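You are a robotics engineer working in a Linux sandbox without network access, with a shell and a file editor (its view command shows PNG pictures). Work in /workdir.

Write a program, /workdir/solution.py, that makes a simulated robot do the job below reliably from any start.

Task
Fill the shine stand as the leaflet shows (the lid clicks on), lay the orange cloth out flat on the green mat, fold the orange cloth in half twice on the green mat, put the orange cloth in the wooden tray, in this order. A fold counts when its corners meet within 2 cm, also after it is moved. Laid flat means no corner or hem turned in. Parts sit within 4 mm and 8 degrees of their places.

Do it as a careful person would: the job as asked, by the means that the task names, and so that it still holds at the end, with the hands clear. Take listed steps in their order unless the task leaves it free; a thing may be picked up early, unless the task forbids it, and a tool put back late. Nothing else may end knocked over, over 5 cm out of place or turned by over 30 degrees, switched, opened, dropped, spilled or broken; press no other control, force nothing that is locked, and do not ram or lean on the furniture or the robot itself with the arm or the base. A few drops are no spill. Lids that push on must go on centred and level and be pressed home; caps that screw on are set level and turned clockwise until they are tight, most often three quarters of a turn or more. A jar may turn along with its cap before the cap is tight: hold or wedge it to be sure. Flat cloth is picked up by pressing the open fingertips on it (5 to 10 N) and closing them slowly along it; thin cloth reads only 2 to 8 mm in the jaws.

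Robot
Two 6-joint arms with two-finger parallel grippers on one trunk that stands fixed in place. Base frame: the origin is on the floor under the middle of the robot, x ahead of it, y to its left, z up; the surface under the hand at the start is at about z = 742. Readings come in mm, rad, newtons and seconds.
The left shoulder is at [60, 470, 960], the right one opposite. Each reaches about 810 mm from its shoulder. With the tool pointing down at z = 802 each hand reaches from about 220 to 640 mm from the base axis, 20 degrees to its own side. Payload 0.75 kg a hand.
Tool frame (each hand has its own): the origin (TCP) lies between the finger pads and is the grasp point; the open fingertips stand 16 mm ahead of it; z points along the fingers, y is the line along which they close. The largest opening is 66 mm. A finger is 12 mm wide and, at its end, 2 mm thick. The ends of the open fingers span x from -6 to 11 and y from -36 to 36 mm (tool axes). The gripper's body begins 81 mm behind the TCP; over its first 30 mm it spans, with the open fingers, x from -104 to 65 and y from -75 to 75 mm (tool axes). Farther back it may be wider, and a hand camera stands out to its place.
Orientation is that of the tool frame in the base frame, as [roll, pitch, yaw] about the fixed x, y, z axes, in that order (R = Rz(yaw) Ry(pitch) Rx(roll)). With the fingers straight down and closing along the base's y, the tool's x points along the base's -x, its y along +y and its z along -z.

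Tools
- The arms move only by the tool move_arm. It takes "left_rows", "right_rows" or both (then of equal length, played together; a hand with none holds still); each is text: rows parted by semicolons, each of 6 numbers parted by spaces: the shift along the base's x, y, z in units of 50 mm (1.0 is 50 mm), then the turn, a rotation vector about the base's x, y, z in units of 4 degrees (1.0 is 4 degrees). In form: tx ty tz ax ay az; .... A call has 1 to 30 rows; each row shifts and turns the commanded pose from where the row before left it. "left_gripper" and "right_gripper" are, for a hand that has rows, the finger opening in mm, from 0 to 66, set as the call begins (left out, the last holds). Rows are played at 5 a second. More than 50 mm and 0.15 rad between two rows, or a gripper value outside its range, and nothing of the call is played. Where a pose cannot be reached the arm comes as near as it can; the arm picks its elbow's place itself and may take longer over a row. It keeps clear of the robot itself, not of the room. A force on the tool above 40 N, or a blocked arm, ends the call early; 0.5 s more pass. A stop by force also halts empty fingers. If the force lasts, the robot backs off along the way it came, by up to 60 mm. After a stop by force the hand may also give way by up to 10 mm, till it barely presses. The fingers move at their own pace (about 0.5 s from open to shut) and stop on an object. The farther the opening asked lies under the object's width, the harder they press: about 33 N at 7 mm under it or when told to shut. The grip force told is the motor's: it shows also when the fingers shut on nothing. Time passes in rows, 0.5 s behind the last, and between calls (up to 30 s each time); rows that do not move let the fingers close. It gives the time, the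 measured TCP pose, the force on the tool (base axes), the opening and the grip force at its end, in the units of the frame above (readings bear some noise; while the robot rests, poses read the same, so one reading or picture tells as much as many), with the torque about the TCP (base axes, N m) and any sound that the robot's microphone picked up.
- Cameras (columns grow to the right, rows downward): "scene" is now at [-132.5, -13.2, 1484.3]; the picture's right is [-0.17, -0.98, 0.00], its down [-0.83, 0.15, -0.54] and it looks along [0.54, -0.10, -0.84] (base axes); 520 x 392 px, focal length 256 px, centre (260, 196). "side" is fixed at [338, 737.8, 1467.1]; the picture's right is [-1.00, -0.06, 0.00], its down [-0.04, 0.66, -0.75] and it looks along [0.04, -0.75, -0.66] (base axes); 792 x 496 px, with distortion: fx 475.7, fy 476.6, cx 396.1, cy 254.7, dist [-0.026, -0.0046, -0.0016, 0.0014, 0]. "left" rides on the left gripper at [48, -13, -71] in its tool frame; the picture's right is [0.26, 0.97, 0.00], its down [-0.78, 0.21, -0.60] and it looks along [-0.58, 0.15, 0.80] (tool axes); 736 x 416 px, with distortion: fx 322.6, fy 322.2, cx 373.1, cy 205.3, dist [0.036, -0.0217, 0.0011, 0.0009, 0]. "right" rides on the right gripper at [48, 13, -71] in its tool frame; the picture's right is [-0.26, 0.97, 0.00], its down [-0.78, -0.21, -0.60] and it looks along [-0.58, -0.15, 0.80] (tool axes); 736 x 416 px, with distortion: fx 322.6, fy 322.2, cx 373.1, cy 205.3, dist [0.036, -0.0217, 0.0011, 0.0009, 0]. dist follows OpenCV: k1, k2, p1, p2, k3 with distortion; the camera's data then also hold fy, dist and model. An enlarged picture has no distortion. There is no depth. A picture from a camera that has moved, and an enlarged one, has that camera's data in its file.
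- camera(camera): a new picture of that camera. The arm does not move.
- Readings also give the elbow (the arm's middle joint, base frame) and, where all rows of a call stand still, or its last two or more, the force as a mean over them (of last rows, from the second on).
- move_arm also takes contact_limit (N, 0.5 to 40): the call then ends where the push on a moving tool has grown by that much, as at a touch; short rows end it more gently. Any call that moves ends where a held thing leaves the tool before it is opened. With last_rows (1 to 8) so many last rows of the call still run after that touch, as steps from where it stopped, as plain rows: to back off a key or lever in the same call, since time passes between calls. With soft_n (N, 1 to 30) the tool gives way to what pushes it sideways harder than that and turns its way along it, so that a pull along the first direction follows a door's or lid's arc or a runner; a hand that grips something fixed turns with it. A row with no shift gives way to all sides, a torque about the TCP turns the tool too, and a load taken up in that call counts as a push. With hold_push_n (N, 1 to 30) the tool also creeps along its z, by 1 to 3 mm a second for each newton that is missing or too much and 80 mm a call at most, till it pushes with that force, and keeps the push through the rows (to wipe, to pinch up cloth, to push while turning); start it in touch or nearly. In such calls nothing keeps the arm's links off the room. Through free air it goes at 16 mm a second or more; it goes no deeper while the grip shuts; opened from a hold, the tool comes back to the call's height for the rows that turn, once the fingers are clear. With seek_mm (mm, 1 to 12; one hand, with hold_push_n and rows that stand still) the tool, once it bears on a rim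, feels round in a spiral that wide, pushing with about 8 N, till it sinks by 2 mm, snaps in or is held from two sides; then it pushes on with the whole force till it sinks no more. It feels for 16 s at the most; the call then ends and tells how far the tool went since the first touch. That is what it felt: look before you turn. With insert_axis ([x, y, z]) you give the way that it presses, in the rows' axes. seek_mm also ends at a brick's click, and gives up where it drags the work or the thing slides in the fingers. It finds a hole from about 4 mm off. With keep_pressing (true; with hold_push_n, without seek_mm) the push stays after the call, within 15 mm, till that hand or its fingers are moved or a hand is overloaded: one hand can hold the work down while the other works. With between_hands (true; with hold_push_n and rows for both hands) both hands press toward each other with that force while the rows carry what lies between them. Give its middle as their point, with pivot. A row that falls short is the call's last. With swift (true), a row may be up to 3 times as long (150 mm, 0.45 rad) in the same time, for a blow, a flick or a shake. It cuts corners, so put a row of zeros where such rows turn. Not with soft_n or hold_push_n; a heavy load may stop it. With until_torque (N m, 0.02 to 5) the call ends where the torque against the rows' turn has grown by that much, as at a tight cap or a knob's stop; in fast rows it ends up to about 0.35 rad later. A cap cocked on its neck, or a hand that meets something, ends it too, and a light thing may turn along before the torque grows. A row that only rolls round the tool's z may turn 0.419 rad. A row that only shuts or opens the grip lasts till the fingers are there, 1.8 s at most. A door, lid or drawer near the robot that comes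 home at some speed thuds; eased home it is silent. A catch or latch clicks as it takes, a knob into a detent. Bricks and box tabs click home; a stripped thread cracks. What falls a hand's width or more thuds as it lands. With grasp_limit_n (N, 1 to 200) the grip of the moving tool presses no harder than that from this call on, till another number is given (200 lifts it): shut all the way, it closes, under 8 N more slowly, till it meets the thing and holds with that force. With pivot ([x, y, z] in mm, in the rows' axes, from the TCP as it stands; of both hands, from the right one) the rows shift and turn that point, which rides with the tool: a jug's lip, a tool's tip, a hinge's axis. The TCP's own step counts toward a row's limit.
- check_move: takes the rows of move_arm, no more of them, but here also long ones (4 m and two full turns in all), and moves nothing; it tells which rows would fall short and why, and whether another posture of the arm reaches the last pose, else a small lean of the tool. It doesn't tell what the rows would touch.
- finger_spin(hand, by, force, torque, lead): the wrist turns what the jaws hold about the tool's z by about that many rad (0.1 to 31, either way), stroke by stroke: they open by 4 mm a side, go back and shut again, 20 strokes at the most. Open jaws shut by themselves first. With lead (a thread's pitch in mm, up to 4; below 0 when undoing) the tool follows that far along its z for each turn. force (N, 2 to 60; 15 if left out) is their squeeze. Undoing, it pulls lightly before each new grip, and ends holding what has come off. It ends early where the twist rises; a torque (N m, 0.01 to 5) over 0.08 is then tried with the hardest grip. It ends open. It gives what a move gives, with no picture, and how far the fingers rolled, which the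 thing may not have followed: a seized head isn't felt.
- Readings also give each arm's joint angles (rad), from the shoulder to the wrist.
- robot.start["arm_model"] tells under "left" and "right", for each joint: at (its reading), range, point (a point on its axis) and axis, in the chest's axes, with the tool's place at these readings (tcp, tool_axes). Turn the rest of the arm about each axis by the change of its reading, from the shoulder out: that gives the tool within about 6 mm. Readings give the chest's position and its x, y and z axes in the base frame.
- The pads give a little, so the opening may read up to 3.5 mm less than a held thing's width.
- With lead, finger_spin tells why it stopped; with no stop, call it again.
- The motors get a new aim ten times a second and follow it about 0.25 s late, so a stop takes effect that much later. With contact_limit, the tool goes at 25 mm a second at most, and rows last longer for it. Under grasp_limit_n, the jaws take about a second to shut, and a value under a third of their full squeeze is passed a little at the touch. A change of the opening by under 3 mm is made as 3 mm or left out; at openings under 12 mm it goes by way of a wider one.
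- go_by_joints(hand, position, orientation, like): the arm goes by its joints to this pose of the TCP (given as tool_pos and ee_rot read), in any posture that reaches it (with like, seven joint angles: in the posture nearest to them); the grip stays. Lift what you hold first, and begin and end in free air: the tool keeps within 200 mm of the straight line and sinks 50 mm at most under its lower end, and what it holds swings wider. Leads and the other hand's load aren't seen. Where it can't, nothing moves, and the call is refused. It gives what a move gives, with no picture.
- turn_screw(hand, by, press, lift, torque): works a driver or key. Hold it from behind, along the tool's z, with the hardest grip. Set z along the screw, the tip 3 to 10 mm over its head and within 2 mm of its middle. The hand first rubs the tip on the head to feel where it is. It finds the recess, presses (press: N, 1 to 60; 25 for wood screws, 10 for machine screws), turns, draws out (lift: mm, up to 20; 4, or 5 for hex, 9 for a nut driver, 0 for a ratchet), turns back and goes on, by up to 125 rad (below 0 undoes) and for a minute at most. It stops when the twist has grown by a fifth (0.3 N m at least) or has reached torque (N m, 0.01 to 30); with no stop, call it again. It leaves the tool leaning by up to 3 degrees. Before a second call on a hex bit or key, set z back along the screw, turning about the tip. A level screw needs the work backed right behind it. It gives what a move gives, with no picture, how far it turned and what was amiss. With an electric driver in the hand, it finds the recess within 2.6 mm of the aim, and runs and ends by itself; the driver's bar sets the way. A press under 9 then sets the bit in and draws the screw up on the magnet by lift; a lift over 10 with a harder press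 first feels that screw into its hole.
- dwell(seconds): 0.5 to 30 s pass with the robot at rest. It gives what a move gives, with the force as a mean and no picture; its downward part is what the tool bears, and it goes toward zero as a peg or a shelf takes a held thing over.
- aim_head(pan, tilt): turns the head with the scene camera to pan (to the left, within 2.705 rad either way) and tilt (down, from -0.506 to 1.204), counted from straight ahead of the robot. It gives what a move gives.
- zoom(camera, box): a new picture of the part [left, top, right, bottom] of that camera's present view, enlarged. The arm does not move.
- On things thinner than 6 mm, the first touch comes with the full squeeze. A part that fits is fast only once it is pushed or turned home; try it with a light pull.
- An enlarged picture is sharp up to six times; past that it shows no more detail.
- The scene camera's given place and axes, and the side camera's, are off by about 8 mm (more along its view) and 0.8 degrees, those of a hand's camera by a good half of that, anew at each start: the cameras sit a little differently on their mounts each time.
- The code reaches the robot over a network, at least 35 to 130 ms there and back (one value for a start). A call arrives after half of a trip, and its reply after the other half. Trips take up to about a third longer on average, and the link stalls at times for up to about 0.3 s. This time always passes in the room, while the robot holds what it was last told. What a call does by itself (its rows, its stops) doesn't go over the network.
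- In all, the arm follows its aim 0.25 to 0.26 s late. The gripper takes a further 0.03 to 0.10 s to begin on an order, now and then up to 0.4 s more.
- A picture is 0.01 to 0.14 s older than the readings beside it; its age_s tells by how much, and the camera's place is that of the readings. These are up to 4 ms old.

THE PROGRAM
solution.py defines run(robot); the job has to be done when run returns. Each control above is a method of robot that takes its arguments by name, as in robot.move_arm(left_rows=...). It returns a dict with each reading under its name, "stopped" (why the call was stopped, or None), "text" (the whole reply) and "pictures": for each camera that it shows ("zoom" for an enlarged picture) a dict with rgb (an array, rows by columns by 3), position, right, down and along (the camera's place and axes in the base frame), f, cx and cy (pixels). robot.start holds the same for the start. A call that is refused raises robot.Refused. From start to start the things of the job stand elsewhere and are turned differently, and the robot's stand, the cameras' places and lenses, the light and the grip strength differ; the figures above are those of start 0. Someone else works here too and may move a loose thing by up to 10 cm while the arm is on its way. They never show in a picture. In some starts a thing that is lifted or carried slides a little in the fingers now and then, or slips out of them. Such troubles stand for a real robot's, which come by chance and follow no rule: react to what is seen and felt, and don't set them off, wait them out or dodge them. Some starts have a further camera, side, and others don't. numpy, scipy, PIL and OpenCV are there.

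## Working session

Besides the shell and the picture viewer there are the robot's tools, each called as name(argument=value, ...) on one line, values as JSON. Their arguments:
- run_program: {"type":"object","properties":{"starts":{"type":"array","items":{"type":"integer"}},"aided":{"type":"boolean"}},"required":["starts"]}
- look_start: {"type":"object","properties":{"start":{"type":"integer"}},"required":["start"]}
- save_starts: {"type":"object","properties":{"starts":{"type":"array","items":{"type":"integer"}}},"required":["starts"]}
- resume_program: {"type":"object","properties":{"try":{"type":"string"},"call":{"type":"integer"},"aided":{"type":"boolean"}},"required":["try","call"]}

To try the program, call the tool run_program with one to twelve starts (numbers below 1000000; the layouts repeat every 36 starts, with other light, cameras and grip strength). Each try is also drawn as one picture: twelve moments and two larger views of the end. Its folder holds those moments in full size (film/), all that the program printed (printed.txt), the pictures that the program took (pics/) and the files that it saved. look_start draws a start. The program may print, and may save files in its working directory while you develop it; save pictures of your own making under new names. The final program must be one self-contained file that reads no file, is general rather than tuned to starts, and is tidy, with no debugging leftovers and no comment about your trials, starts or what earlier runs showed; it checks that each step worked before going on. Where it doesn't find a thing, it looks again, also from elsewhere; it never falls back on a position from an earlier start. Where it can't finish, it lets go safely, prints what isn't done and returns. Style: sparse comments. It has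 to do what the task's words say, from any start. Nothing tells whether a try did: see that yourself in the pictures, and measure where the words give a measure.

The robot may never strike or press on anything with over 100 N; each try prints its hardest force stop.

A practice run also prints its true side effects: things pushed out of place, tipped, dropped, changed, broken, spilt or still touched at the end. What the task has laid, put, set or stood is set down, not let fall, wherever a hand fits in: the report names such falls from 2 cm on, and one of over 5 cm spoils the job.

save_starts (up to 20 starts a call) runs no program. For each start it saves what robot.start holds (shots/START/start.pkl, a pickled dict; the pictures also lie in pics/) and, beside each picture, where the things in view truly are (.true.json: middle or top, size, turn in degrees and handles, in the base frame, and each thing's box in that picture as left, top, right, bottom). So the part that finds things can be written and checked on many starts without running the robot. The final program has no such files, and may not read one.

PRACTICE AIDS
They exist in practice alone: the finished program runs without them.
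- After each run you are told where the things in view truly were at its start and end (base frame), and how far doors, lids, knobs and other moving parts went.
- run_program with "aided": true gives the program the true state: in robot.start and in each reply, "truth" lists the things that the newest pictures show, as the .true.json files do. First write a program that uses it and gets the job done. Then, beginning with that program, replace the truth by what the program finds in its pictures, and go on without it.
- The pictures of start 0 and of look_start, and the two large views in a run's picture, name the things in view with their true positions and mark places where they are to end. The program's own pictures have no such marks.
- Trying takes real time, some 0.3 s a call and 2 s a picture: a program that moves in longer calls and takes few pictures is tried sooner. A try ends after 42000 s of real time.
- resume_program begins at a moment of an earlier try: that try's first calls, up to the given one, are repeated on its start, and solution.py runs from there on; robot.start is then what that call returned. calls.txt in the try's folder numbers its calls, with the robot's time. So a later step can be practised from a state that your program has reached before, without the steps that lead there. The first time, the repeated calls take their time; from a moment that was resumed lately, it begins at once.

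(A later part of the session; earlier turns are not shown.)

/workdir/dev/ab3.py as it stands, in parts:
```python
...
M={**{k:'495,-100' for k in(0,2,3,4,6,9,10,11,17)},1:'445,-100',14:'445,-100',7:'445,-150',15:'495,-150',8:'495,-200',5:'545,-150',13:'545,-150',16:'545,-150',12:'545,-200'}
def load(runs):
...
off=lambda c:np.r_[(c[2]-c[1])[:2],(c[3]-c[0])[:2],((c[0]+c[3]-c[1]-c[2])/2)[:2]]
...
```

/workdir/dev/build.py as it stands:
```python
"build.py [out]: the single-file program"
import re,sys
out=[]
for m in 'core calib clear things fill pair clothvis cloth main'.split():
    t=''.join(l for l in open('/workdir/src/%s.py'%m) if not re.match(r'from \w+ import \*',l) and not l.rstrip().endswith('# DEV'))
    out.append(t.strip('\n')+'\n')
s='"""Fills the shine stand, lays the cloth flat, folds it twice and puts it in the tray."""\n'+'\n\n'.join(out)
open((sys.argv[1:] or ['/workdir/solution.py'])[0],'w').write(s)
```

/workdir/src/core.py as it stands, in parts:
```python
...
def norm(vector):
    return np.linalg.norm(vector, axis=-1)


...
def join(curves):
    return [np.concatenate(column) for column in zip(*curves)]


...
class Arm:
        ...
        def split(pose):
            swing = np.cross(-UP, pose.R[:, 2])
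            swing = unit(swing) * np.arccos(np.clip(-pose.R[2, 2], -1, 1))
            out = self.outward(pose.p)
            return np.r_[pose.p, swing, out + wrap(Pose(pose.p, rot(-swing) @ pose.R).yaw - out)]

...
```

```bash
cd /workdir && cat src/clothvis.py
```

```text
from core import *
from calib import *
from clear import *

# ---------------------------------------------------------------- seeing the cloth

CLOTH_WIDTH, CLOTH_LENGTH = 290.0, 350.0


def unclipped(rgb):
    """The picture with its red made up from how yellow it is, where that has run into the top of the range."""
    red, green, blue = np.moveaxis(rgb + 8.0, -1, 0)
    likely = np.maximum(0.88 * green * (green / blue) ** 0.8 - red, 0)
    return np.dstack([rgb[..., 0] + likely * np.clip((blur(rgb[..., 0], 0.8) - 240) / 8, 0, 1), rgb[..., 1:]])


def chroma(rgb):
    logs = np.log(blur(unclipped(rgb), 0.8) + 8)
    return logs[..., :2] - logs[..., 1:]


def cloth_mask(view, mat):
    """Orange on the mat, and where it goes on past the mat's edge."""
    pixels = np.stack(np.meshgrid(*map(np.arange, view.size)), -1)
    beyond = np.abs(mat.local(view.on_level(pixels, MAT_Z))[..., :2]).max(-1) - MAT_HALF
    tint = chroma(view.rgb)
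    red, light = tint[..., 0], blur(unclipped(view.rgb)[..., 0], 0.8)
    sure = cv2.erode(largest_blob((beyond < -4) & (red > 0.2) & (tint[..., 1] > 0.25)), disc(3)) > 0
    if sure.sum() < 200:
        return None
    cloth, bright = np.median(red[sure]), np.median(light[sure])
    rim = (beyond > 4) & (beyond < 14) & (light > 0.4 * bright)
    wood = np.percentile(red[rim], 40) if rim.any() else 0.4 * cloth
    green = (beyond < -4) & (red < -0.2)
    dull = np.median(light[green]) if green.any() else 0.3 * bright
    on_mat = (beyond < -1.5) & (red > 0.08) & ((light > (bright + dull) / 2) | (red > 0.6 * cloth))
    off_mat = (beyond < 90) & (red > 0.3 * wood + 0.7 * cloth) & (light > 0.75 * bright)
    mask = cv2.morphologyEx((on_mat | off_mat).astype(np.uint8), cv2.MORPH_OPEN, disc(1))
    labels = cv2.connectedComponents(mask)[1]
    return ndimage.binary_fill_holes(labels == np.bincount(labels[sure & (mask > 0)]).argmax())


def even_outline(view, mask, z):
    """The mask's outline at height z, anticlockwise, a point to the millimetre."""
    points = view.on_level(ndimage.gaussian_filter1d(outline(mask), 0.8, axis=0, mode="wrap"), z)
    if cv2.contourArea(points[:, :2].astype(np.float32), True) < 0:
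        points = points[::-1]
    points = np.r_[points, points[:1]]
    run = np.r_[0, np.cumsum(norm(np.diff(points, axis=0)))]
    return np.stack([np.interp(np.arange(0, run[-1]), run, column) for column in points.T], -1)


class Corner:
    """A corner of an outline, from straight lines fitted to either side of it."""

    def __init__(self, edge, index, span=32):
        self.index = index
        lines, self.kink = [], 0.0
        for side in (-1, 1):
            points = edge[(index + side * np.arange(5, 55)) % len(edge), :2]
            self.kink = max(self.kink, np.ptp(points @ np.linalg.svd(points - points.mean(0))[2][1]))
            points = edge[(index + side * np.arange(6, span)) % len(edge), :2]
            direction = np.linalg.svd(points - points.mean(0))[2][0]
            lines.append((points.mean(0), direction * np.sign(direction @ (points[-1] - points[0]))))
        (a, u), (b, v) = lines
        self.angle = np.arccos(np.clip(u @ v, -1, 1))
        self.inward = heading(u + v)
        meet = a + u * np.linalg.lstsq(np.c_[u, -v], b - a, rcond=None)[0][0]
        self.p = at_height(meet if norm(meet - edge[index, :2]) < 7 else edge[index], MAT_Z)
        self.bluntness = norm(meet - edge[index, :2])


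class ClothShape:
    def __init__(self, view, mask, z=MAT_Z + 2):
        self.view, self.mask = view, mask
        self.edge = edge = even_outline(view, mask, z)
        flat = edge[:, :2].astype(np.float32)
        self.area = cv2.contourArea(flat)
        moments = cv2.moments(flat)
        self.centre = np.array([moments["m10"] / moments["m00"], moments["m01"] / moments["m00"], MAT_Z])
        before, after = unit(edge - np.roll(edge, 16, 0)), unit(np.roll(edge, -16, 0) - edge)
        turn = np.arctan2(np.cross(before, after)[:, 2], (before * after).sum(1))
        sharp = (turn == ndimage.maximum_filter1d(turn, 31, mode="wrap")) & (turn > 0.8)
        self.corners = [Corner(edge, index) for index in np.flatnonzero(sharp)]

    def box(self):
        """The smallest box round the cloth: its pose, turned least from the base's axes, and its sides."""
        centre, size, angle = cv2.minAreaRect(self.edge[:, :2].astype(np.float32))
        yaw = wrap(np.radians(angle), np.pi / 2)
        swapped = abs(np.sin(np.radians(angle) - yaw)) > 0.5
        return Pose(at_height(centre, MAT_Z), rot_z(yaw)), np.array(size[::-1] if swapped else size)

    def corner_toward(self, frame, way):
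        return Corner(self.edge, (frame.local(self.edge)[:, :2] @ way).argmax())

    def extremes(self):
        """The outermost corners: near left, near right, far right, far left."""
        return [self.corner_toward(self.box()[0], way) for way in ((-1, 1), (-1, -1), (1, -1), (1, 1))]

    def edge_at(self, frame, x):
        """The outline's point at x on the frame's +y side."""
        local = frame.local(self.edge)
        y = (local[:, 1] - 9 * np.maximum(np.abs(local[:, 0] - x) - 5, 0)).max()
        return at_height(frame.apply([x, y, 0]), MAT_Z)

    def sides(self):
        """The lengths of the near, right, far and left side."""
        points = np.array([corner.p for corner in self.extremes()])
        return norm(points - np.roll(points, -1, 0))

    def slant(self):
        """The cloth is cut a little askew: 1 if its diagonal from near right to far left is the longer one, else -1."""
        a, b, c, d = (corner.p for corner in self.extremes())
        return 1 if norm(b - d) > norm(a - c) + 4 else -1

    def creases(self, margin):
        """The area of the dark lines that tucks and edges make more than margin inside the outline."""
        scale, light = self.view.scale(self.centre), blur(unclipped(self.view.rgb)[..., 0], 0.7)
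        dark = light < 0.7 * cv2.morphologyEx(light, cv2.MORPH_CLOSE, disc(4 * scale))
        return cv2.erode(self.mask.astype(np.uint8), disc(margin * scale))[dark].sum() / scale ** 2

    def measures(self, long, short, leeway):
        """Whether it is about a rectangle of that size."""
        size = np.sort(self.box()[1])
        return np.abs(size - [short, long]).max() < leeway and self.area > 0.8 * size.prod()

    def is_doubled(self):
        return self.measures(CLOTH_WIDTH + 25, CLOTH_LENGTH / 2 + 13, 28)

    def is_flat(self, leeway):
        log('is_flat', I(self.sides()), I([c.kink for c in self.extremes()]), I([c.angle * 57.3 for c in self.extremes()]), int(self.creases(4)), round(self.area / 290 / 350, 3))  # DEV
        return (self.area > 0.97 * CLOTH_WIDTH * CLOTH_LENGTH and self.creases(4) < 15
                and (self.sides() > [CLOTH_WIDTH - 10 - leeway, CLOTH_LENGTH - 11 - leeway] * 2).all()
                and all(corner.kink < 6.5 + leeway and 1.2 < corner.angle < 1.85 + leeway / 16
                        for corner in self.extremes()))

    def is_folded_once(self):
        log('is_folded', I(self.sides()), int(self.creases(4)))  # DEV
        return self.creases(14) < 17 and np.abs(self.sides() - [CLOTH_WIDTH + 6, CLOTH_LENGTH / 2 + 3] * 2).max() < 19

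    def is_folded_twice(self):
        return self.measures(CLOTH_LENGTH / 2 + 10, CLOTH_WIDTH / 2 + 18, 24)

    def still_in(self, view, mat):
        """Whether a new picture, in which the arms may hide much, has the outline in the same place."""
        outward = np.cross(unit(np.roll(self.edge, -6, 0) - np.roll(self.edge, 6, 0)), UP)
        points = np.array([self.edge - 4 * outward, self.edge + 4 * outward])
        points = points[:, np.abs(mat.local(points[1])[:, :2]).max(1) < MAT_HALF - 3]
        red = sample(chroma(view.rgb), view.project(points))[..., 0] * [[1], [-1]]
        log('still', (red > 0.25).sum(), (red < -0.25).sum())  # DEV
        return (red < -0.25).sum() < 25 + 0.05 * (red > 0.25).sum()


def outlooks(rig, point, radius):
    """Views of a place from the head, and then from the right hand if that is idle."""
    arm = rig.right
    for view in (rig.head_view(point, radius + more) for more in (0, 160)):
        hide_arm(view, arm)
        yield view
    if norm(arm.aim.p - arm.home.p) < 40:
        view = look_from_hand(rig, arm, point, distance=380)
        rig.park(arm)
        yield view


def see_cloth(rig, mat, point=None, radius=330, height=2):
    for view in outlooks(rig, mat.p - [25, 0, 0] if point is None else point, radius):
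        mask = cloth_mask(view, mat)
        if mask is not None:
            return ClothShape(view, mask, MAT_Z + height)
    raise Trouble("the cloth was not found on the mat")


def far_corner(edge, frame, side):
    """An outline's far corner on that side of the frame; midway between those of two layers where both show."""
    local = frame.local(edge)[:, :2] * [1, side]
    near = norm(local - local[local.sum(1).argmax()]) < 24
    return at_height(edge[near][(local[near] @ [[2, 1], [1, 2]]).argmax(0)].mean(0), MAT_Z)


def corner_under_hand(rig, arm, mat, expected):
    """Finds a corner anew that lies below the cloth which the hand holds."""
    view = hand_view(rig, arm)
    cv2.imwrite('v_low%s.png' % arm.side[0], view.rgb[..., ::-1])  # DEV
    mask = cloth_mask(view, mat)
    if mask is None:
        return expected
    # The gripper's rim mirrors the cloth in a thin streak.
    edge = even_outline(view, cv2.morphologyEx(mask.astype(np.uint8), cv2.MORPH_OPEN, disc(3)), MAT_Z + 3)
    below = arm.pose.local(edge)[:, 1] * np.sign(arm.pose.R[2, 1]) < -12
    edge = edge[below & (norm(edge - expected.p) < 55)]
    found = far_corner(edge, expected, 1 if arm is rig.left else -1) if len(edge) else expected.p
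    return Pose(found, expected.R) if norm(found - expected.p) < 20 else expected


def see_cloth_in_tray(rig, tray, earlier):
    """Finds the cloth against the wood by the tint that it had in an earlier picture."""
    view = rig.head_view(tray.p, 260)
    like = (chroma(view.rgb) > 0.72 * np.median(chroma(earlier.view.rgb)[earlier.mask], 0)).all(2)
    mask = largest_blob(cv2.morphologyEx(like.astype(np.uint8), cv2.MORPH_OPEN, disc(3)))
    if mask.sum() < 500:
        return None
    return ClothShape(view, cv2.fillConvexPoly(mask, cv2.convexHull(np.int32(outline(mask))), 1) > 0, MAT_Z + 8)
```

```bash
cd /workdir; for r in 100 101 102 103 104 105 106 107 108 109 110 111 112 113 114; do n=$(ls -d runs/${r}_* 2>/dev/null | wc -l); l=$(grep -l "RESULT f2" runs/${r}_*/log.txt 2>/dev/null | wc -l); echo $r $n $l; done; ls dev/ab*.py; cat dev/ab7.py; cat dev/full_cloth.py
```

```text
100 12 9
101 12 11
102 12 11
103 4 4
104 12 12
105 2 0
106 12 0
107 12 0
108 7 0
109 1 0
110 10 0
111 12 0
112 12 0
113 12 0
114 12 0
dev/ab.py
dev/ab2.py
dev/ab3.py
dev/ab4.py
dev/ab5.py
dev/ab6.py
dev/ab7.py
from ab3 import *
for d,r,S in load(sys.argv[1:]):
    f=lambda k:'%2.0f/%2.0f'%(sp(S[k][:,:2]),sp(S[k]))
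    if min(sp(S['fold2']),sp(S['face']))>16.5: print(d[-12:],f('fold2'),f('face'),f('tray'),(S['fold2']-S['fold2'][1]).tolist(),(S['face']-S['face'][1]).tolist())
import sys; sys.path.insert(0,'/workdir/src')
from cloth import *
V={}
def run(robot):
    P.update(V.get(start_no(),{}))
    try:
        rig,mat=begin(robot); virtual_stand(mat); rig.obstacles=VS; f=Folding(rig,mat); f.fold(); f.put_away(); log('DONE')
    except Trouble as e: log('TROUBLE',e); let_go(rig)
    away(rig)
```

```bash
cd /workdir && cat dev/ab3.py; grep -E "NOTE|gaps|TR (held|drift|low|set|out|tow)|RESULT|SAY" runs/104_start*/log.txt | head -32 | cut -d: -f2- | cut -c1-200
```

```text
"per start: all layer offsets after the first fold and in the tray"
import glob,re,sys,numpy as np
M={**{k:'495,-100' for k in(0,2,3,4,6,9,10,11,17)},1:'445,-100',14:'445,-100',7:'445,-150',15:'495,-150',8:'495,-200',5:'545,-150',13:'545,-150',16:'545,-150',12:'545,-200'}
def load(runs):
  for d in sum([sorted(glob.glob('/workdir/runs/%s_*'%r)) for r in runs],[]):
    S={}; redo=''
    for l in open(d+'/log.txt'):
        w=l.split(); m=re.search(r'\[\[.*?\]\]',l); c=m and np.array(eval(m.group(0)))
        if l.startswith('NOTE turn_over'): redo+='T'
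        if c is None or len(c)!=4 or w[0] not in('NOTE','TR'): continue
        k=w[1]
        if k=='fold1': c=np.c_[-c[:,1],c[:,0],c[:,2]]
        elif k in('face','r0','r1','r2','tow','tray'): c=np.c_[c[:,1],-c[:,0],c[:,2]]
        S[k]=c
    if 'tray' in S: yield d,redo,S
off=lambda c:np.r_[(c[2]-c[1])[:2],(c[3]-c[0])[:2],((c[0]+c[3]-c[1]-c[2])/2)[:2]]
sp=lambda c:np.linalg.norm(c[:,None]-c,axis=-1).max()
if __name__=='__main__':
  print(' '*24+' F1 Rx  Ry  Lx  Ly | tray Rx  Ry  Lx  Ly  dx  dy | z | end')
  for d,redo,S in load(sys.argv[1:]):
    print('%s %-13s %2s'%(M.get(int(d.split('start')[-1])%36),d.split('/')[-1],redo),'%3d '*4%tuple(off(S['fold1'])[:4]),'|    ','%3d '*6%tuple(off(S['tray'])),'|','%2d '*4%tuple(S['tray'][:,2]),'| %.0f'%sp(S['tray']))
NOTE flat0 FL,FR,NR,NL [[147,153,2],[148,-137,1],[-203,-153,1],[-203,143,1]] seen 
RESULT flat 0.99 [290,351,296,350]
NOTE flat FL,FR,NR,NL [[145,152,2],[145,-137,1],[-211,-154,1],[-211,146,1]] seen 
RESULT flat 1.0 [289,356,300,356]
NOTE lay1 FL,FR,NR,NL [[-51,162,1],[-56,-127,1],[181,-149,148],[183,147,143]] seen [[-50,162],[-56,-127]]
gaps 1 [[-7,1],[6,-17]]
NOTE fold1 FL,FR,NR,NL [[-194,202,1],[-188,-90,1],[-185,-103,1],[-189,194,3]] seen 
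RESULT f1 xy 13 3d 13 [[4, -8, 2], [2, -13, 0]]
NOTE turn FL,FR,NR,NL [[-128,-71,1],[163,-81,1],[176,-79,1],[-119,-66,3]] seen 
TR held [26,18] [[24,-3,18],[17,0,13]] 2.3
NOTE held FL,FR,NR,NL [[3,26,28],[286,1,1],[298,2,1],[10,31,27]] seen 
NOTE apex FL,FR,NR,NL [[-246,-19,126],[-13,-6,1],[-1,-3,2],[-238,-17,120]] seen 
TR drift [-24,-5] [[-4,169],[5,165]]
TR low [[12,20,60],[-12,0,1],[0,-1,2],[3,20,52]]
TR set [[0,12,30],[-8,3,1],[2,-1,1],[-10,13,23]] tip [-24,23,15] lag [1,0,1] F [-4,-1,4] [21.8, 2.3]
TR out [[0,-5,11],[-9,2,1],[1,-3,1],[-10,0,9]] tip [-22,-10,21] lag [2,-3,0] F [3,2,-4] [21.8, 14.4]
NOTE fold2 FL,FR,NR,NL [[0,-5,11],[-9,2,1],[1,-3,1],[-10,0,9]] seen 
RESULT f2 xy 11 3d 15 [[0,-5,11],[-9,2,1],[1,-3,1],[-10,0,9]]
NOTE pat FL,FR,NR,NL [[-30,-53,8],[-39,-46,1],[-29,-51,1],[-40,-48,5]] seen 
RESULT pat xy 11 3d 13
NOTE face FL,FR,NR,NL [[51,114,8],[45,103,1],[49,113,1],[47,103,5]] seen 
RESULT face xy 13 3d 14
TR tow xy 10 3d 19 [[95,108,21],[86,106,4],[89,107,5],[86,103,11]]
NOTE tray FL,FR,NR,NL [[67,-276,9],[56,-279,4],[60,-279,5],[57,-283,7]] seen 
RESULT stow xy 12 3d 12 [[67,-276,9],[56,-279,4],[60,-279,5],[57,-283,7]]
NOTE flat0 FL,FR,NR,NL [[174,150,2],[173,-142,1],[-175,-156,1],[-178,138,1]] seen 
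RESULT flat 0.98 [292,348,294,352]
NOTE flat FL,FR,NR,NL [[174,150,2],[173,-142,1],[-177,-157,1],[-179,139,1]] seen 
RESULT flat 0.98 [292,350,296,353]
NOTE lay1 FL,FR,NR,NL [[-59,159,1],[-56,-132,1],[183,-145,147],[186,144,147]] seen [[-59,159],[-57,-131]]
gaps 1 [[-5,1],[2,0]]
NOTE fold1 FL,FR,NR,NL [[-147,197,1],[-138,-96,1],[-125,-107,3],[-141,187,3]] seen 
```

```bash
cd /workdir && cat > dev/ac1.py <<'EOF'
"which pair is the widest in the tray, and the offsets of the three other corners from the lowest"
from ab3 import *
import itertools
rows=[]
for d,redo,S in load(sys.argv[1:]):
    c=S['tray']; D={(i,j):np.linalg.norm(c[i]-c[j]) for i,j in itertools.combinations(range(4),2)}; k=max(D,key=D.get)
    f=S['fold2']
    rows.append((D[k],'%-14s %s F1'%(d.split('/')[-1],M.get(int(d.split('start')[-1])%36,'?').ljust(8))+'%4d'*4%tuple(off(S['fold1'])[:4])+' | f2'+''.join('%4d%4d,'%tuple((f[i]-f[1])[:2]) for i in(2,3,0))+' | tray'+''.join('%4d%4d%3d,'%tuple(c[i]-c[1]) for i in(2,3,0))+' %d%d %.0f %s'%(*k,D[k],redo),np.r_[off(S['fold1'])[:4],(f-f[1])[[2,3,0],:2].ravel(),(c-c[1])[[2,3,0]].ravel()]))
rows.sort(key=lambda r:-r[0])
for r in rows[:int(__import__('os').environ.get('N',22))]: print(r[1])
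X=np.array([r[2] for r in rows]); print(len(rows),'mean %.1f'%np.mean([r[0] for r in rows])); np.set_printoptions(precision=1,suppress=True,linewidth=200); print(X.mean(0)); print(X.std(0))
EOF
cd dev && python3 ac1.py 099 100 101 102 103 104; ls -d ../runs/09[0-9]_* | cut -d_ -f1 | uniq -c
```

```text
     12 ../runs/094
     12 ../runs/095
     12 ../runs/096
     10 ../runs/097
      8 ../runs/098Traceback (most recent call last):
  File "/workdir/dev/ac1.py", line 7, in <module>
    f=S['fold2']
      ~^^^^^^^^^
KeyError: 'fold2'
```

```bash
cd /workdir/dev && sed -i "s/    c=S\['tray'\]; D=/    if not {'fold2','fold1'}<=set(S): continue\n    c=S['tray']; D=/" ac1.py && N=60 python3 ac1.py 094 095 096 097 100 101 102 103 104
```

```text
Traceback (most recent call last):
  File "/workdir/dev/ac1.py", line 5, in <module>
    for d,redo,S in load(sys.argv[1:]):
                    ~~~~^^^^^^^^^^^^^^
  File "/workdir/dev/ab3.py", line 7, in load
    for l in open(d+'/log.txt'):
             ~~~~^^^^^^^^^^^^^^
FileNotFoundError: [Errno 2] No such file or directory: '/workdir/runs/097_start18/log.txt'
```

```bash
cd /workdir/dev && N=70 python3 ac1.py 094 095 096 100 101 102 103 104
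```

```text
094_start363   495,-100 F1   8  -3   3   8 | f2  -2  -4,   2  16,   3  -4, | tray -13  -5  0,  -9  13  8, -17 -18  0, 03 33 
094_start368   495,-200 F1   5   9  12   4 | f2   6   1, -29  -8,  -5  -7, | tray   1  -2  1, -25 -19  3,  -3 -15  3, 13 32 TT
101_start356   ?        F1   8   0   4   9 | f2   3 -10,  -7 -13,  -5 -20, | tray  -1  -8  0,  -8 -15  2,  -5 -25  3, 01 26 
102_start493   ?        F1   3 -15   4  -8 | f2  -4 -18,  -8 -12,  -4 -12, | tray  -4 -19  0,  -9 -16  3,  -8 -22  6, 01 24 
095_start260   495,-200 F1   8  -3   5   4 | f2   5  -7,   6   2,  12  -5, | tray  -1  -6  0,  13   7  1,   5 -12  8, 03 22 
100_start140   ?        F1   3  -5   3   7 | f2  -1 -11,  -4   1,  -3  -8, | tray  -2 -12  0,  -2  -4  3,  -4 -20  2, 01 20 
103_start529   ?        F1   6  -7   8  -5 | f2   1 -14, -10 -10,  -4 -10, | tray  -3 -13  0,  -9 -13  5,  -6 -18  7, 01 20 
095_start300   545,-200 F1   3  -9   5   9 | f2   1 -10,   1   6,   2  -4, | tray   0  -7  0,   3  10  6,   2  -4 10, 23 18 
100_start32    ?        F1   8  -5   6   5 | f2   4 -12, -12  -7,  -1  -9, | tray  -2  -9  0, -14 -10  4,   4  -7  5, 03 18 
100_start212   ?        F1  10 -10  -1  23 | f2   5 -16,   8   1,   9 -14, | tray  -5   1  2,  -7  16  5,   2   3  1, 13 18 TT
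102_start536   ?        F1   8  -6   2   6 | f2   3 -14,  -4  -8,   7 -12, | tray  -3 -13  0, -12 -13  4,   2 -17  0, 13 18 
101_start248   ?        F1   4 -16   5   9 | f2  -1 -19,  -2 -13,   6  -5, | tray   0 -18  0,   0 -15  8,   2 -12  8, 12 18 
096_start1     445,-100 F1   7  -1   6   5 | f2   5  -5,   2   6,   2  -5, | tray  -1  -6  1,  -1   4  6,  -4 -13  7, 03 17 
104_start745   ?        F1   9   3   9   6 | f2   7  -1,   0   7,  13  -3, | tray  -1  -1  1,  -9   3  6,   3  -8  1, 03 17 
101_start284   ?        F1   6  -1   4   6 | f2   2  -6,  -8   4,  -1  -9, | tray  -4  -5  0,  11   3  0,   7 -11  5, 23 17 
100_start192   545,-200 F1  10  -3   6   2 | f2   9  -7,  -3  -6,   9  -9, | tray  -1  -6  1,  -2  -7  3,   2 -16  5, 01 17 
103_start464   ?        F1   6  -6   4   8 | f2   2 -10,   7   9,   9  -3, | tray  -2  -7  0,   9   5  3,   7  -8  8, 23 17 
094_start268   545,-150 F1   5   5   4   7 | f2   5   1,  -4  12,  -2  -2, | tray   0  -2  1,  -4  10  5,  -2  -6  7, 03 16 
095_start43    445,-150 F1  10   4   8   8 | f2   8  -4,   2   9,   6  -4, | tray  -1  -2  1,  -1  12  6,  -1  -4  8, 03 16 
100_start68    ?        F1   8  -5   7   3 | f2   2 -13, -11  -8,   1  -6, | tray  -2 -11  0,  -7 -10  6,   0 -14  8, 01 16 
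096_start15    495,-150 F1   8   6   7   5 | f2   8   0,   0  11,  10   2, | tray   0  -2  1,   1  11  5,   6  -4  8, 03 16 
100_start120   545,-200 F1   9   5   7   6 | f2   8  -4,   5  10,  12  -3, | tray  -2  -4  0,   2  11  4,   6  -4  6, 23 16 
094_start330   495,-100 F1   8   6   7   6 | f2   9   0,  -9   8,   0  -4, | tray   1  -3  1, -13   2  6,  -3 -10  9, 03 16 
104_start723   495,-100 F1  11   8   9   2 | f2  10   1,  -7   4,   4  -4, | tray   1   0  2, -10   0  4,   2 -10  4, 03 16 
096_start17    495,-100 F1   8   4   7   4 | f2   8   1,  -2  10,   7   1, | tray  -1  -3  0,  -2   8  4,   9  -2  7, 03 15 
104_start788   ?        F1  10   3   8   7 | f2  10  -2,  -4   2,  12  -3, | tray  -2  -2  1, -10  -3  3,   4  -8  2, 03 15 
102_start732   545,-200 F1   8  -2   6   3 | f2   5  -7,   3  -4,   7 -12, | tray  -2  -4  0,   5  -1  3,   7 -12  5, 01 15 
094_start407   495,-100 F1  10   2   6   5 | f2   9  -3,   3  10,  10  -1, | tray  -1  -3  1,  -1  10  6,   2  -4  9, 03 15 
095_start41    545,-150 F1   7  -3   6   6 | f2   5  -8,  -4   3,  -2  -7, | tray   0  -6  0,  -3   7  6,  -1  -5  8, 23 15 
102_start660   545,-200 F1   8  -4   6   4 | f2   5  -7,  -5  -7,   2 -11, | tray  -1  -6  1,   0  -6  2,   1 -14  4, 01 15 
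094_start254   495,-100 F1   8   3   6   5 | f2   9   0,   0   7,   6  -1, | tray  -2  -2  1,  -1   8  5,   2  -6  7, 03 14 
094_start361   445,-100 F1   6  -1   3   5 | f2   5  -6,   0   5,   2  -5, | tray  -1  -5  1,  -1   8  5,   2  -6  7, 03 14 
094_start371   495,-100 F1  10   4   7   7 | f2   6  -5,   0   8,   7  -3, | tray  -2  -4  0,  -3   9  5,  -1  -5  8, 03 14 
095_start48    545,-200 F1  10   3   9   0 | f2   9  -6,  -3   0,  11   1, | tray  -3  -6  1,  -4  -2  3,  -1 -13  6, 01 14 
101_start516   545,-200 F1   7  -2   4   5 | f2   5  -7,  -3  -1,   9  -5, | tray  -4  -5  1,  -4  -2  3,  -1 -13  6, 01 14 
104_start768   545,-200 F1   9   4   7   6 | f2   7   1,  -2   7,  10  -1, | tray  -3  -3  1,  -1   5  3,   5  -8  4, 03 14 
094_start401   545,-150 F1   7  -4   4   8 | f2   2  -9,  -3   3,   1  -9, | tray  -2  -6  0,  -1   4  5,   2 -10  5, 03 14 
102_start512   495,-200 F1   5   3   6   7 | f2   4  -7,  -5  -2,   6  -7, | tray  -1  -6  1,  -2  -3  3,   6 -12  5, 01 14 
101_start480   545,-200 F1   9   4   7   6 | f2   6  -2,   2   9,   7   4, | tray  -2  -4  0,   1   9  5,   5  -4  6, 23 14 
102_start500   ?        F1  11  -3   8   3 | f2   8  -8,   1  -1,   9  -5, | tray   1  -7  1,  -1   1  3,   4 -12  6, 03 14 
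096_start2     495,-100 F1   9   5   8   6 | f2   9   1,  -3   8,  12   3, | tray  -1  -3  1,  -6   5  4,   5  -4  4, 03 14 
104_start725   545,-150 F1   7   4   5  10 | f2   8   0,  -2   8,   7   2, | tray  -2  -2  1,  -8   5  3,   2  -5  4, 03 14 
102_start476   495,-200 F1   6  -5   3   8 | f2   2 -10,   0   0,   2  -7, | tray  -4  -9  0,  -3   0  4,  -1 -13  5, 01 14 
101_start588   545,-200 F1   3   8   9   4 | f2   4   3,  -2  12,   6   6, | tray  -2   1  2,   0  11  5,   6   0 11, 03 14 TT
100_start12    545,-200 F1   7  -3   5   7 | f2   4  -6,  -1   5,   6  -4, | tray  -1  -5  1,   1   8  5,   6  -4  9, 23 14 
102_start457   ?        F1   6  -2   5   8 | f2   6  -4,   2   6,   8   0, | tray  -1  -2  1,   2   8  4,   4  -5  8, 03 14 
096_start3     495,-100 F1   8   5  10  -4 | f2   7   1,  -3   4,  12   3, | tray   0  -6  1,  -5  -3  5,   8  -7  4, 03 14 TT
103_start696   545,-200 F1   8  -2   5   9 | f2   6  -7,   2   3,   6  -6, | tray  -3  -6  1,  -2   3  3,   2 -10  4, 03 14 
104_start721   445,-100 F1  11  13  10   6 | f2  10   0,   1  11,  10   2, | tray   0   0  2,   0  10  4,  11   2  5, 03 14 
095_start264   545,-200 F1   7  -3   4   7 | f2   4  -7,   3   4,   7  -5, | tray  -3  -5  0,   1   7  5,   5  -4  8, 23 14 
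104_start752   ?        F1   8   1  10   3 | f2   7  -3,  -3   2,   8  -3, | tray  -2  -5  0,  -3   0  6,   1 -10  9, 01 13 
095_start44    495,-200 F1   8  -6   3   6 | f2   3 -11,   2   1,   3  -7, | tray  -1  -9  0,   2   3  5,   3  -7 10, 23 13 
100_start84    545,-200 F1   8   4   8   5 | f2   7  -5,  -2  -1,   9  -5, | tray   0  -3  1,  -2  -2  3,   4 -12  4, 01 13 
096_start0     495,-100 F1   9  -8  10   4 | f2   7 -11,  -5  -2,   8  -4, | tray   1 -11  0,  -7  -4  5,   3  -9  9, 01 13 
095_start372   545,-200 F1   8  -2   5   7 | f2   3  -9, -12   5,  -5  -9, | tray  -3  -7  0,   1   2  6,   8  -7  7, 02 13 
094_start288   495,-100 F1  10  -3   7   5 | f2   7  -8,   2   1,   8  -8, | tray  -2  -5  0,   1   6  6,   5  -6  9, 03 13 
101_start392   ?        F1   8  -1   5   7 | f2   6  -6,   0   3,   4  -2, | tray   0  -3  1,   2   7  4,   6  -5  7, 03 13 
102_start488   ?        F1   7   2   7   7 | f2   8   0,  -1  10,   5   2, | tray   0  -3  1,   0   8  5,   6  -3  8, 03 13 
095_start336   545,-200 F1   8   0   5   5 | f2   5  -6,   2   4,   4  -6, | tray  -1  -4  1,   0   4  3,   4  -8  4, 03 13 
103_start493   ?        F1   5   0   5   6 | f2   5  -4,  -5  -3,   3  -8, | tray  -2  -3  1,  -2  -1  4,   1 -11  6, 01 13 
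096_start10    495,-100 F1   8   0   6   5 | f2   7  -6,  -2   2,   6  -7, | tray   0  -5  1,  -3   2  4,   0 -10  6, 03 13 
104_start720   495,-100 F1  13   3   8   5 | f2  10  -5,  -1  -2,   9  -7, | tray   0  -4  1,  -4  -1  3,   3 -11  5, 01 12 
096_start11    495,-100 F1   8  -3   4   6 | f2   5  -8,   1   1,   2  -8, | tray  -3  -7  0,  -2   2  6,  -2 -10  7, 01 12 
095_start152   495,-200 F1   8   3   6   5 | f2   7  -3,  -1   1,  13  -2, | tray  -2  -2  1,  -5   0  3,   2 -10  4, 03 12 
101_start320   ?        F1   8  -3   4   8 | f2   5  -7,   7   5,  11   0, | tray  -1  -4  0,   1   7  5,   5  -2  7, 23 12 
104_start733   545,-150 F1  10   7   7   6 | f2   8   0,  -2   4,  11   1, | tray  -2  -1  1,  -7   2  3,   3  -5  4, 03 12 
095_start296   495,-200 F1   6  -2   6   5 | f2   2  -7,  -2   7,   3   0, | tray  -1  -4  0,  -1   7  5,   2  -3 10, 23 12 
095_start332   495,-200 F1  10  -2   7   5 | f2   7  -6,   3   4,   5  -5, | tray   1  -5  1,   2   6  4,   6  -5  7, 03 12 
094_start225   495,-100 F1  10   4   9   5 | f2  10  -4,   2   3,  10  -4, | tray   0  -5  1,   0   4  5,   4  -7  7, 03 12 
104_start735   495,-150 F1  10   4   7   1 | f2   9  -3,  -1   2,   7  -5, | tray  -1  -1  1,  -4   2  3,   0  -9  5, 03 12 
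83 mean 14.8
[ 7.9  0.1  6.3  5.4  5.7 -5.4 -1.7  2.6  5.7 -4.1 -1.4 -4.9  0.6 -2.3  2.2  4.3  2.4 -8.3  6.1]
[2.  5.2 2.3 3.5 3.  4.6 5.  5.8 4.6 4.4 1.9 3.6 0.6 5.2 7.  1.4 4.  5.1 2.3]
```

```bash
cd /workdir && ls src dev | head -120 && python3 dev/build.py /tmp/sol_new.py && python3 dev/lint.py /tmp/sol_new.py; wc -l /tmp/sol_new.py dev/solution_113.py; diff dev/solution_113.py /tmp/sol_new.py | wc -l
```

```text
dev:
__pycache__
a1.py
a2.py
a3.py
a4.py
a5.py
a6.py
a7.py
a8.py
a9.py
ab.py
ab2.py
ab3.py
ab4.py
ab5.py
ab6.py
ab7.py
ac1.py
build.py
carve.py
chk.py
cloth_064.py
cloth_066.py
cloth_069.py
cloth_070.py
cloth_071.py
cloth_072.py
cloth_073.py
cloth_074.py
cloth_076.py
cloth_077.py
cloth_078.py
cloth_079.py
cloth_085.py
cloth_101.py
cloth_d2.py
cloth_flip.py
cloth_m2.py
cloth_pre_tidy.py
clothvis_076.py
colors.py
core_076.py
data.py
daub.py
dauber_fit.py
dry.py
ed.py
edge3d.py
f1b.py
f1c.py
f1check.py
fill019.py
fill024.py
fill_101.py
flatfeat.py
full.py
full_cloth.py
gain.py
gain2.py
grid.py
judge097.py
kin.py
lib0.py
light.py
lint.py
logs.sh
loss.py
mont.py
offcal.py
oldexp
pair_old.py
pat.py
rake.py
reach1.py
reach2.py
rep.py
res_stow.py
show.sh
solution_075.py
solution_098.py
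solution_106.py
solution_113.py
src_098
src_106
src_113
stages.py
stub_bush.py
stub_drop.py
stub_jam.py
stub_topple.py
stub_topple2.py
sum.sh
survey017.py
t_br.py
t_cal.py
t_col.py
t_dim.py
t_dim2.py
t_f.py
t_f1.py
t_k.py
t_low.py
t_pair.py
t_s.py
trace.py
tray016.py
vis.py

src:
__pycache__
calib.py
clear.py
cloth.py
clothvis.py
core.py
devlib.py
fill.py
main.py
pair.py
undefined set() lines 2312
  2312 /tmp/sol_new.py
  2189 dev/solution_113.py
  4501 total
410
```

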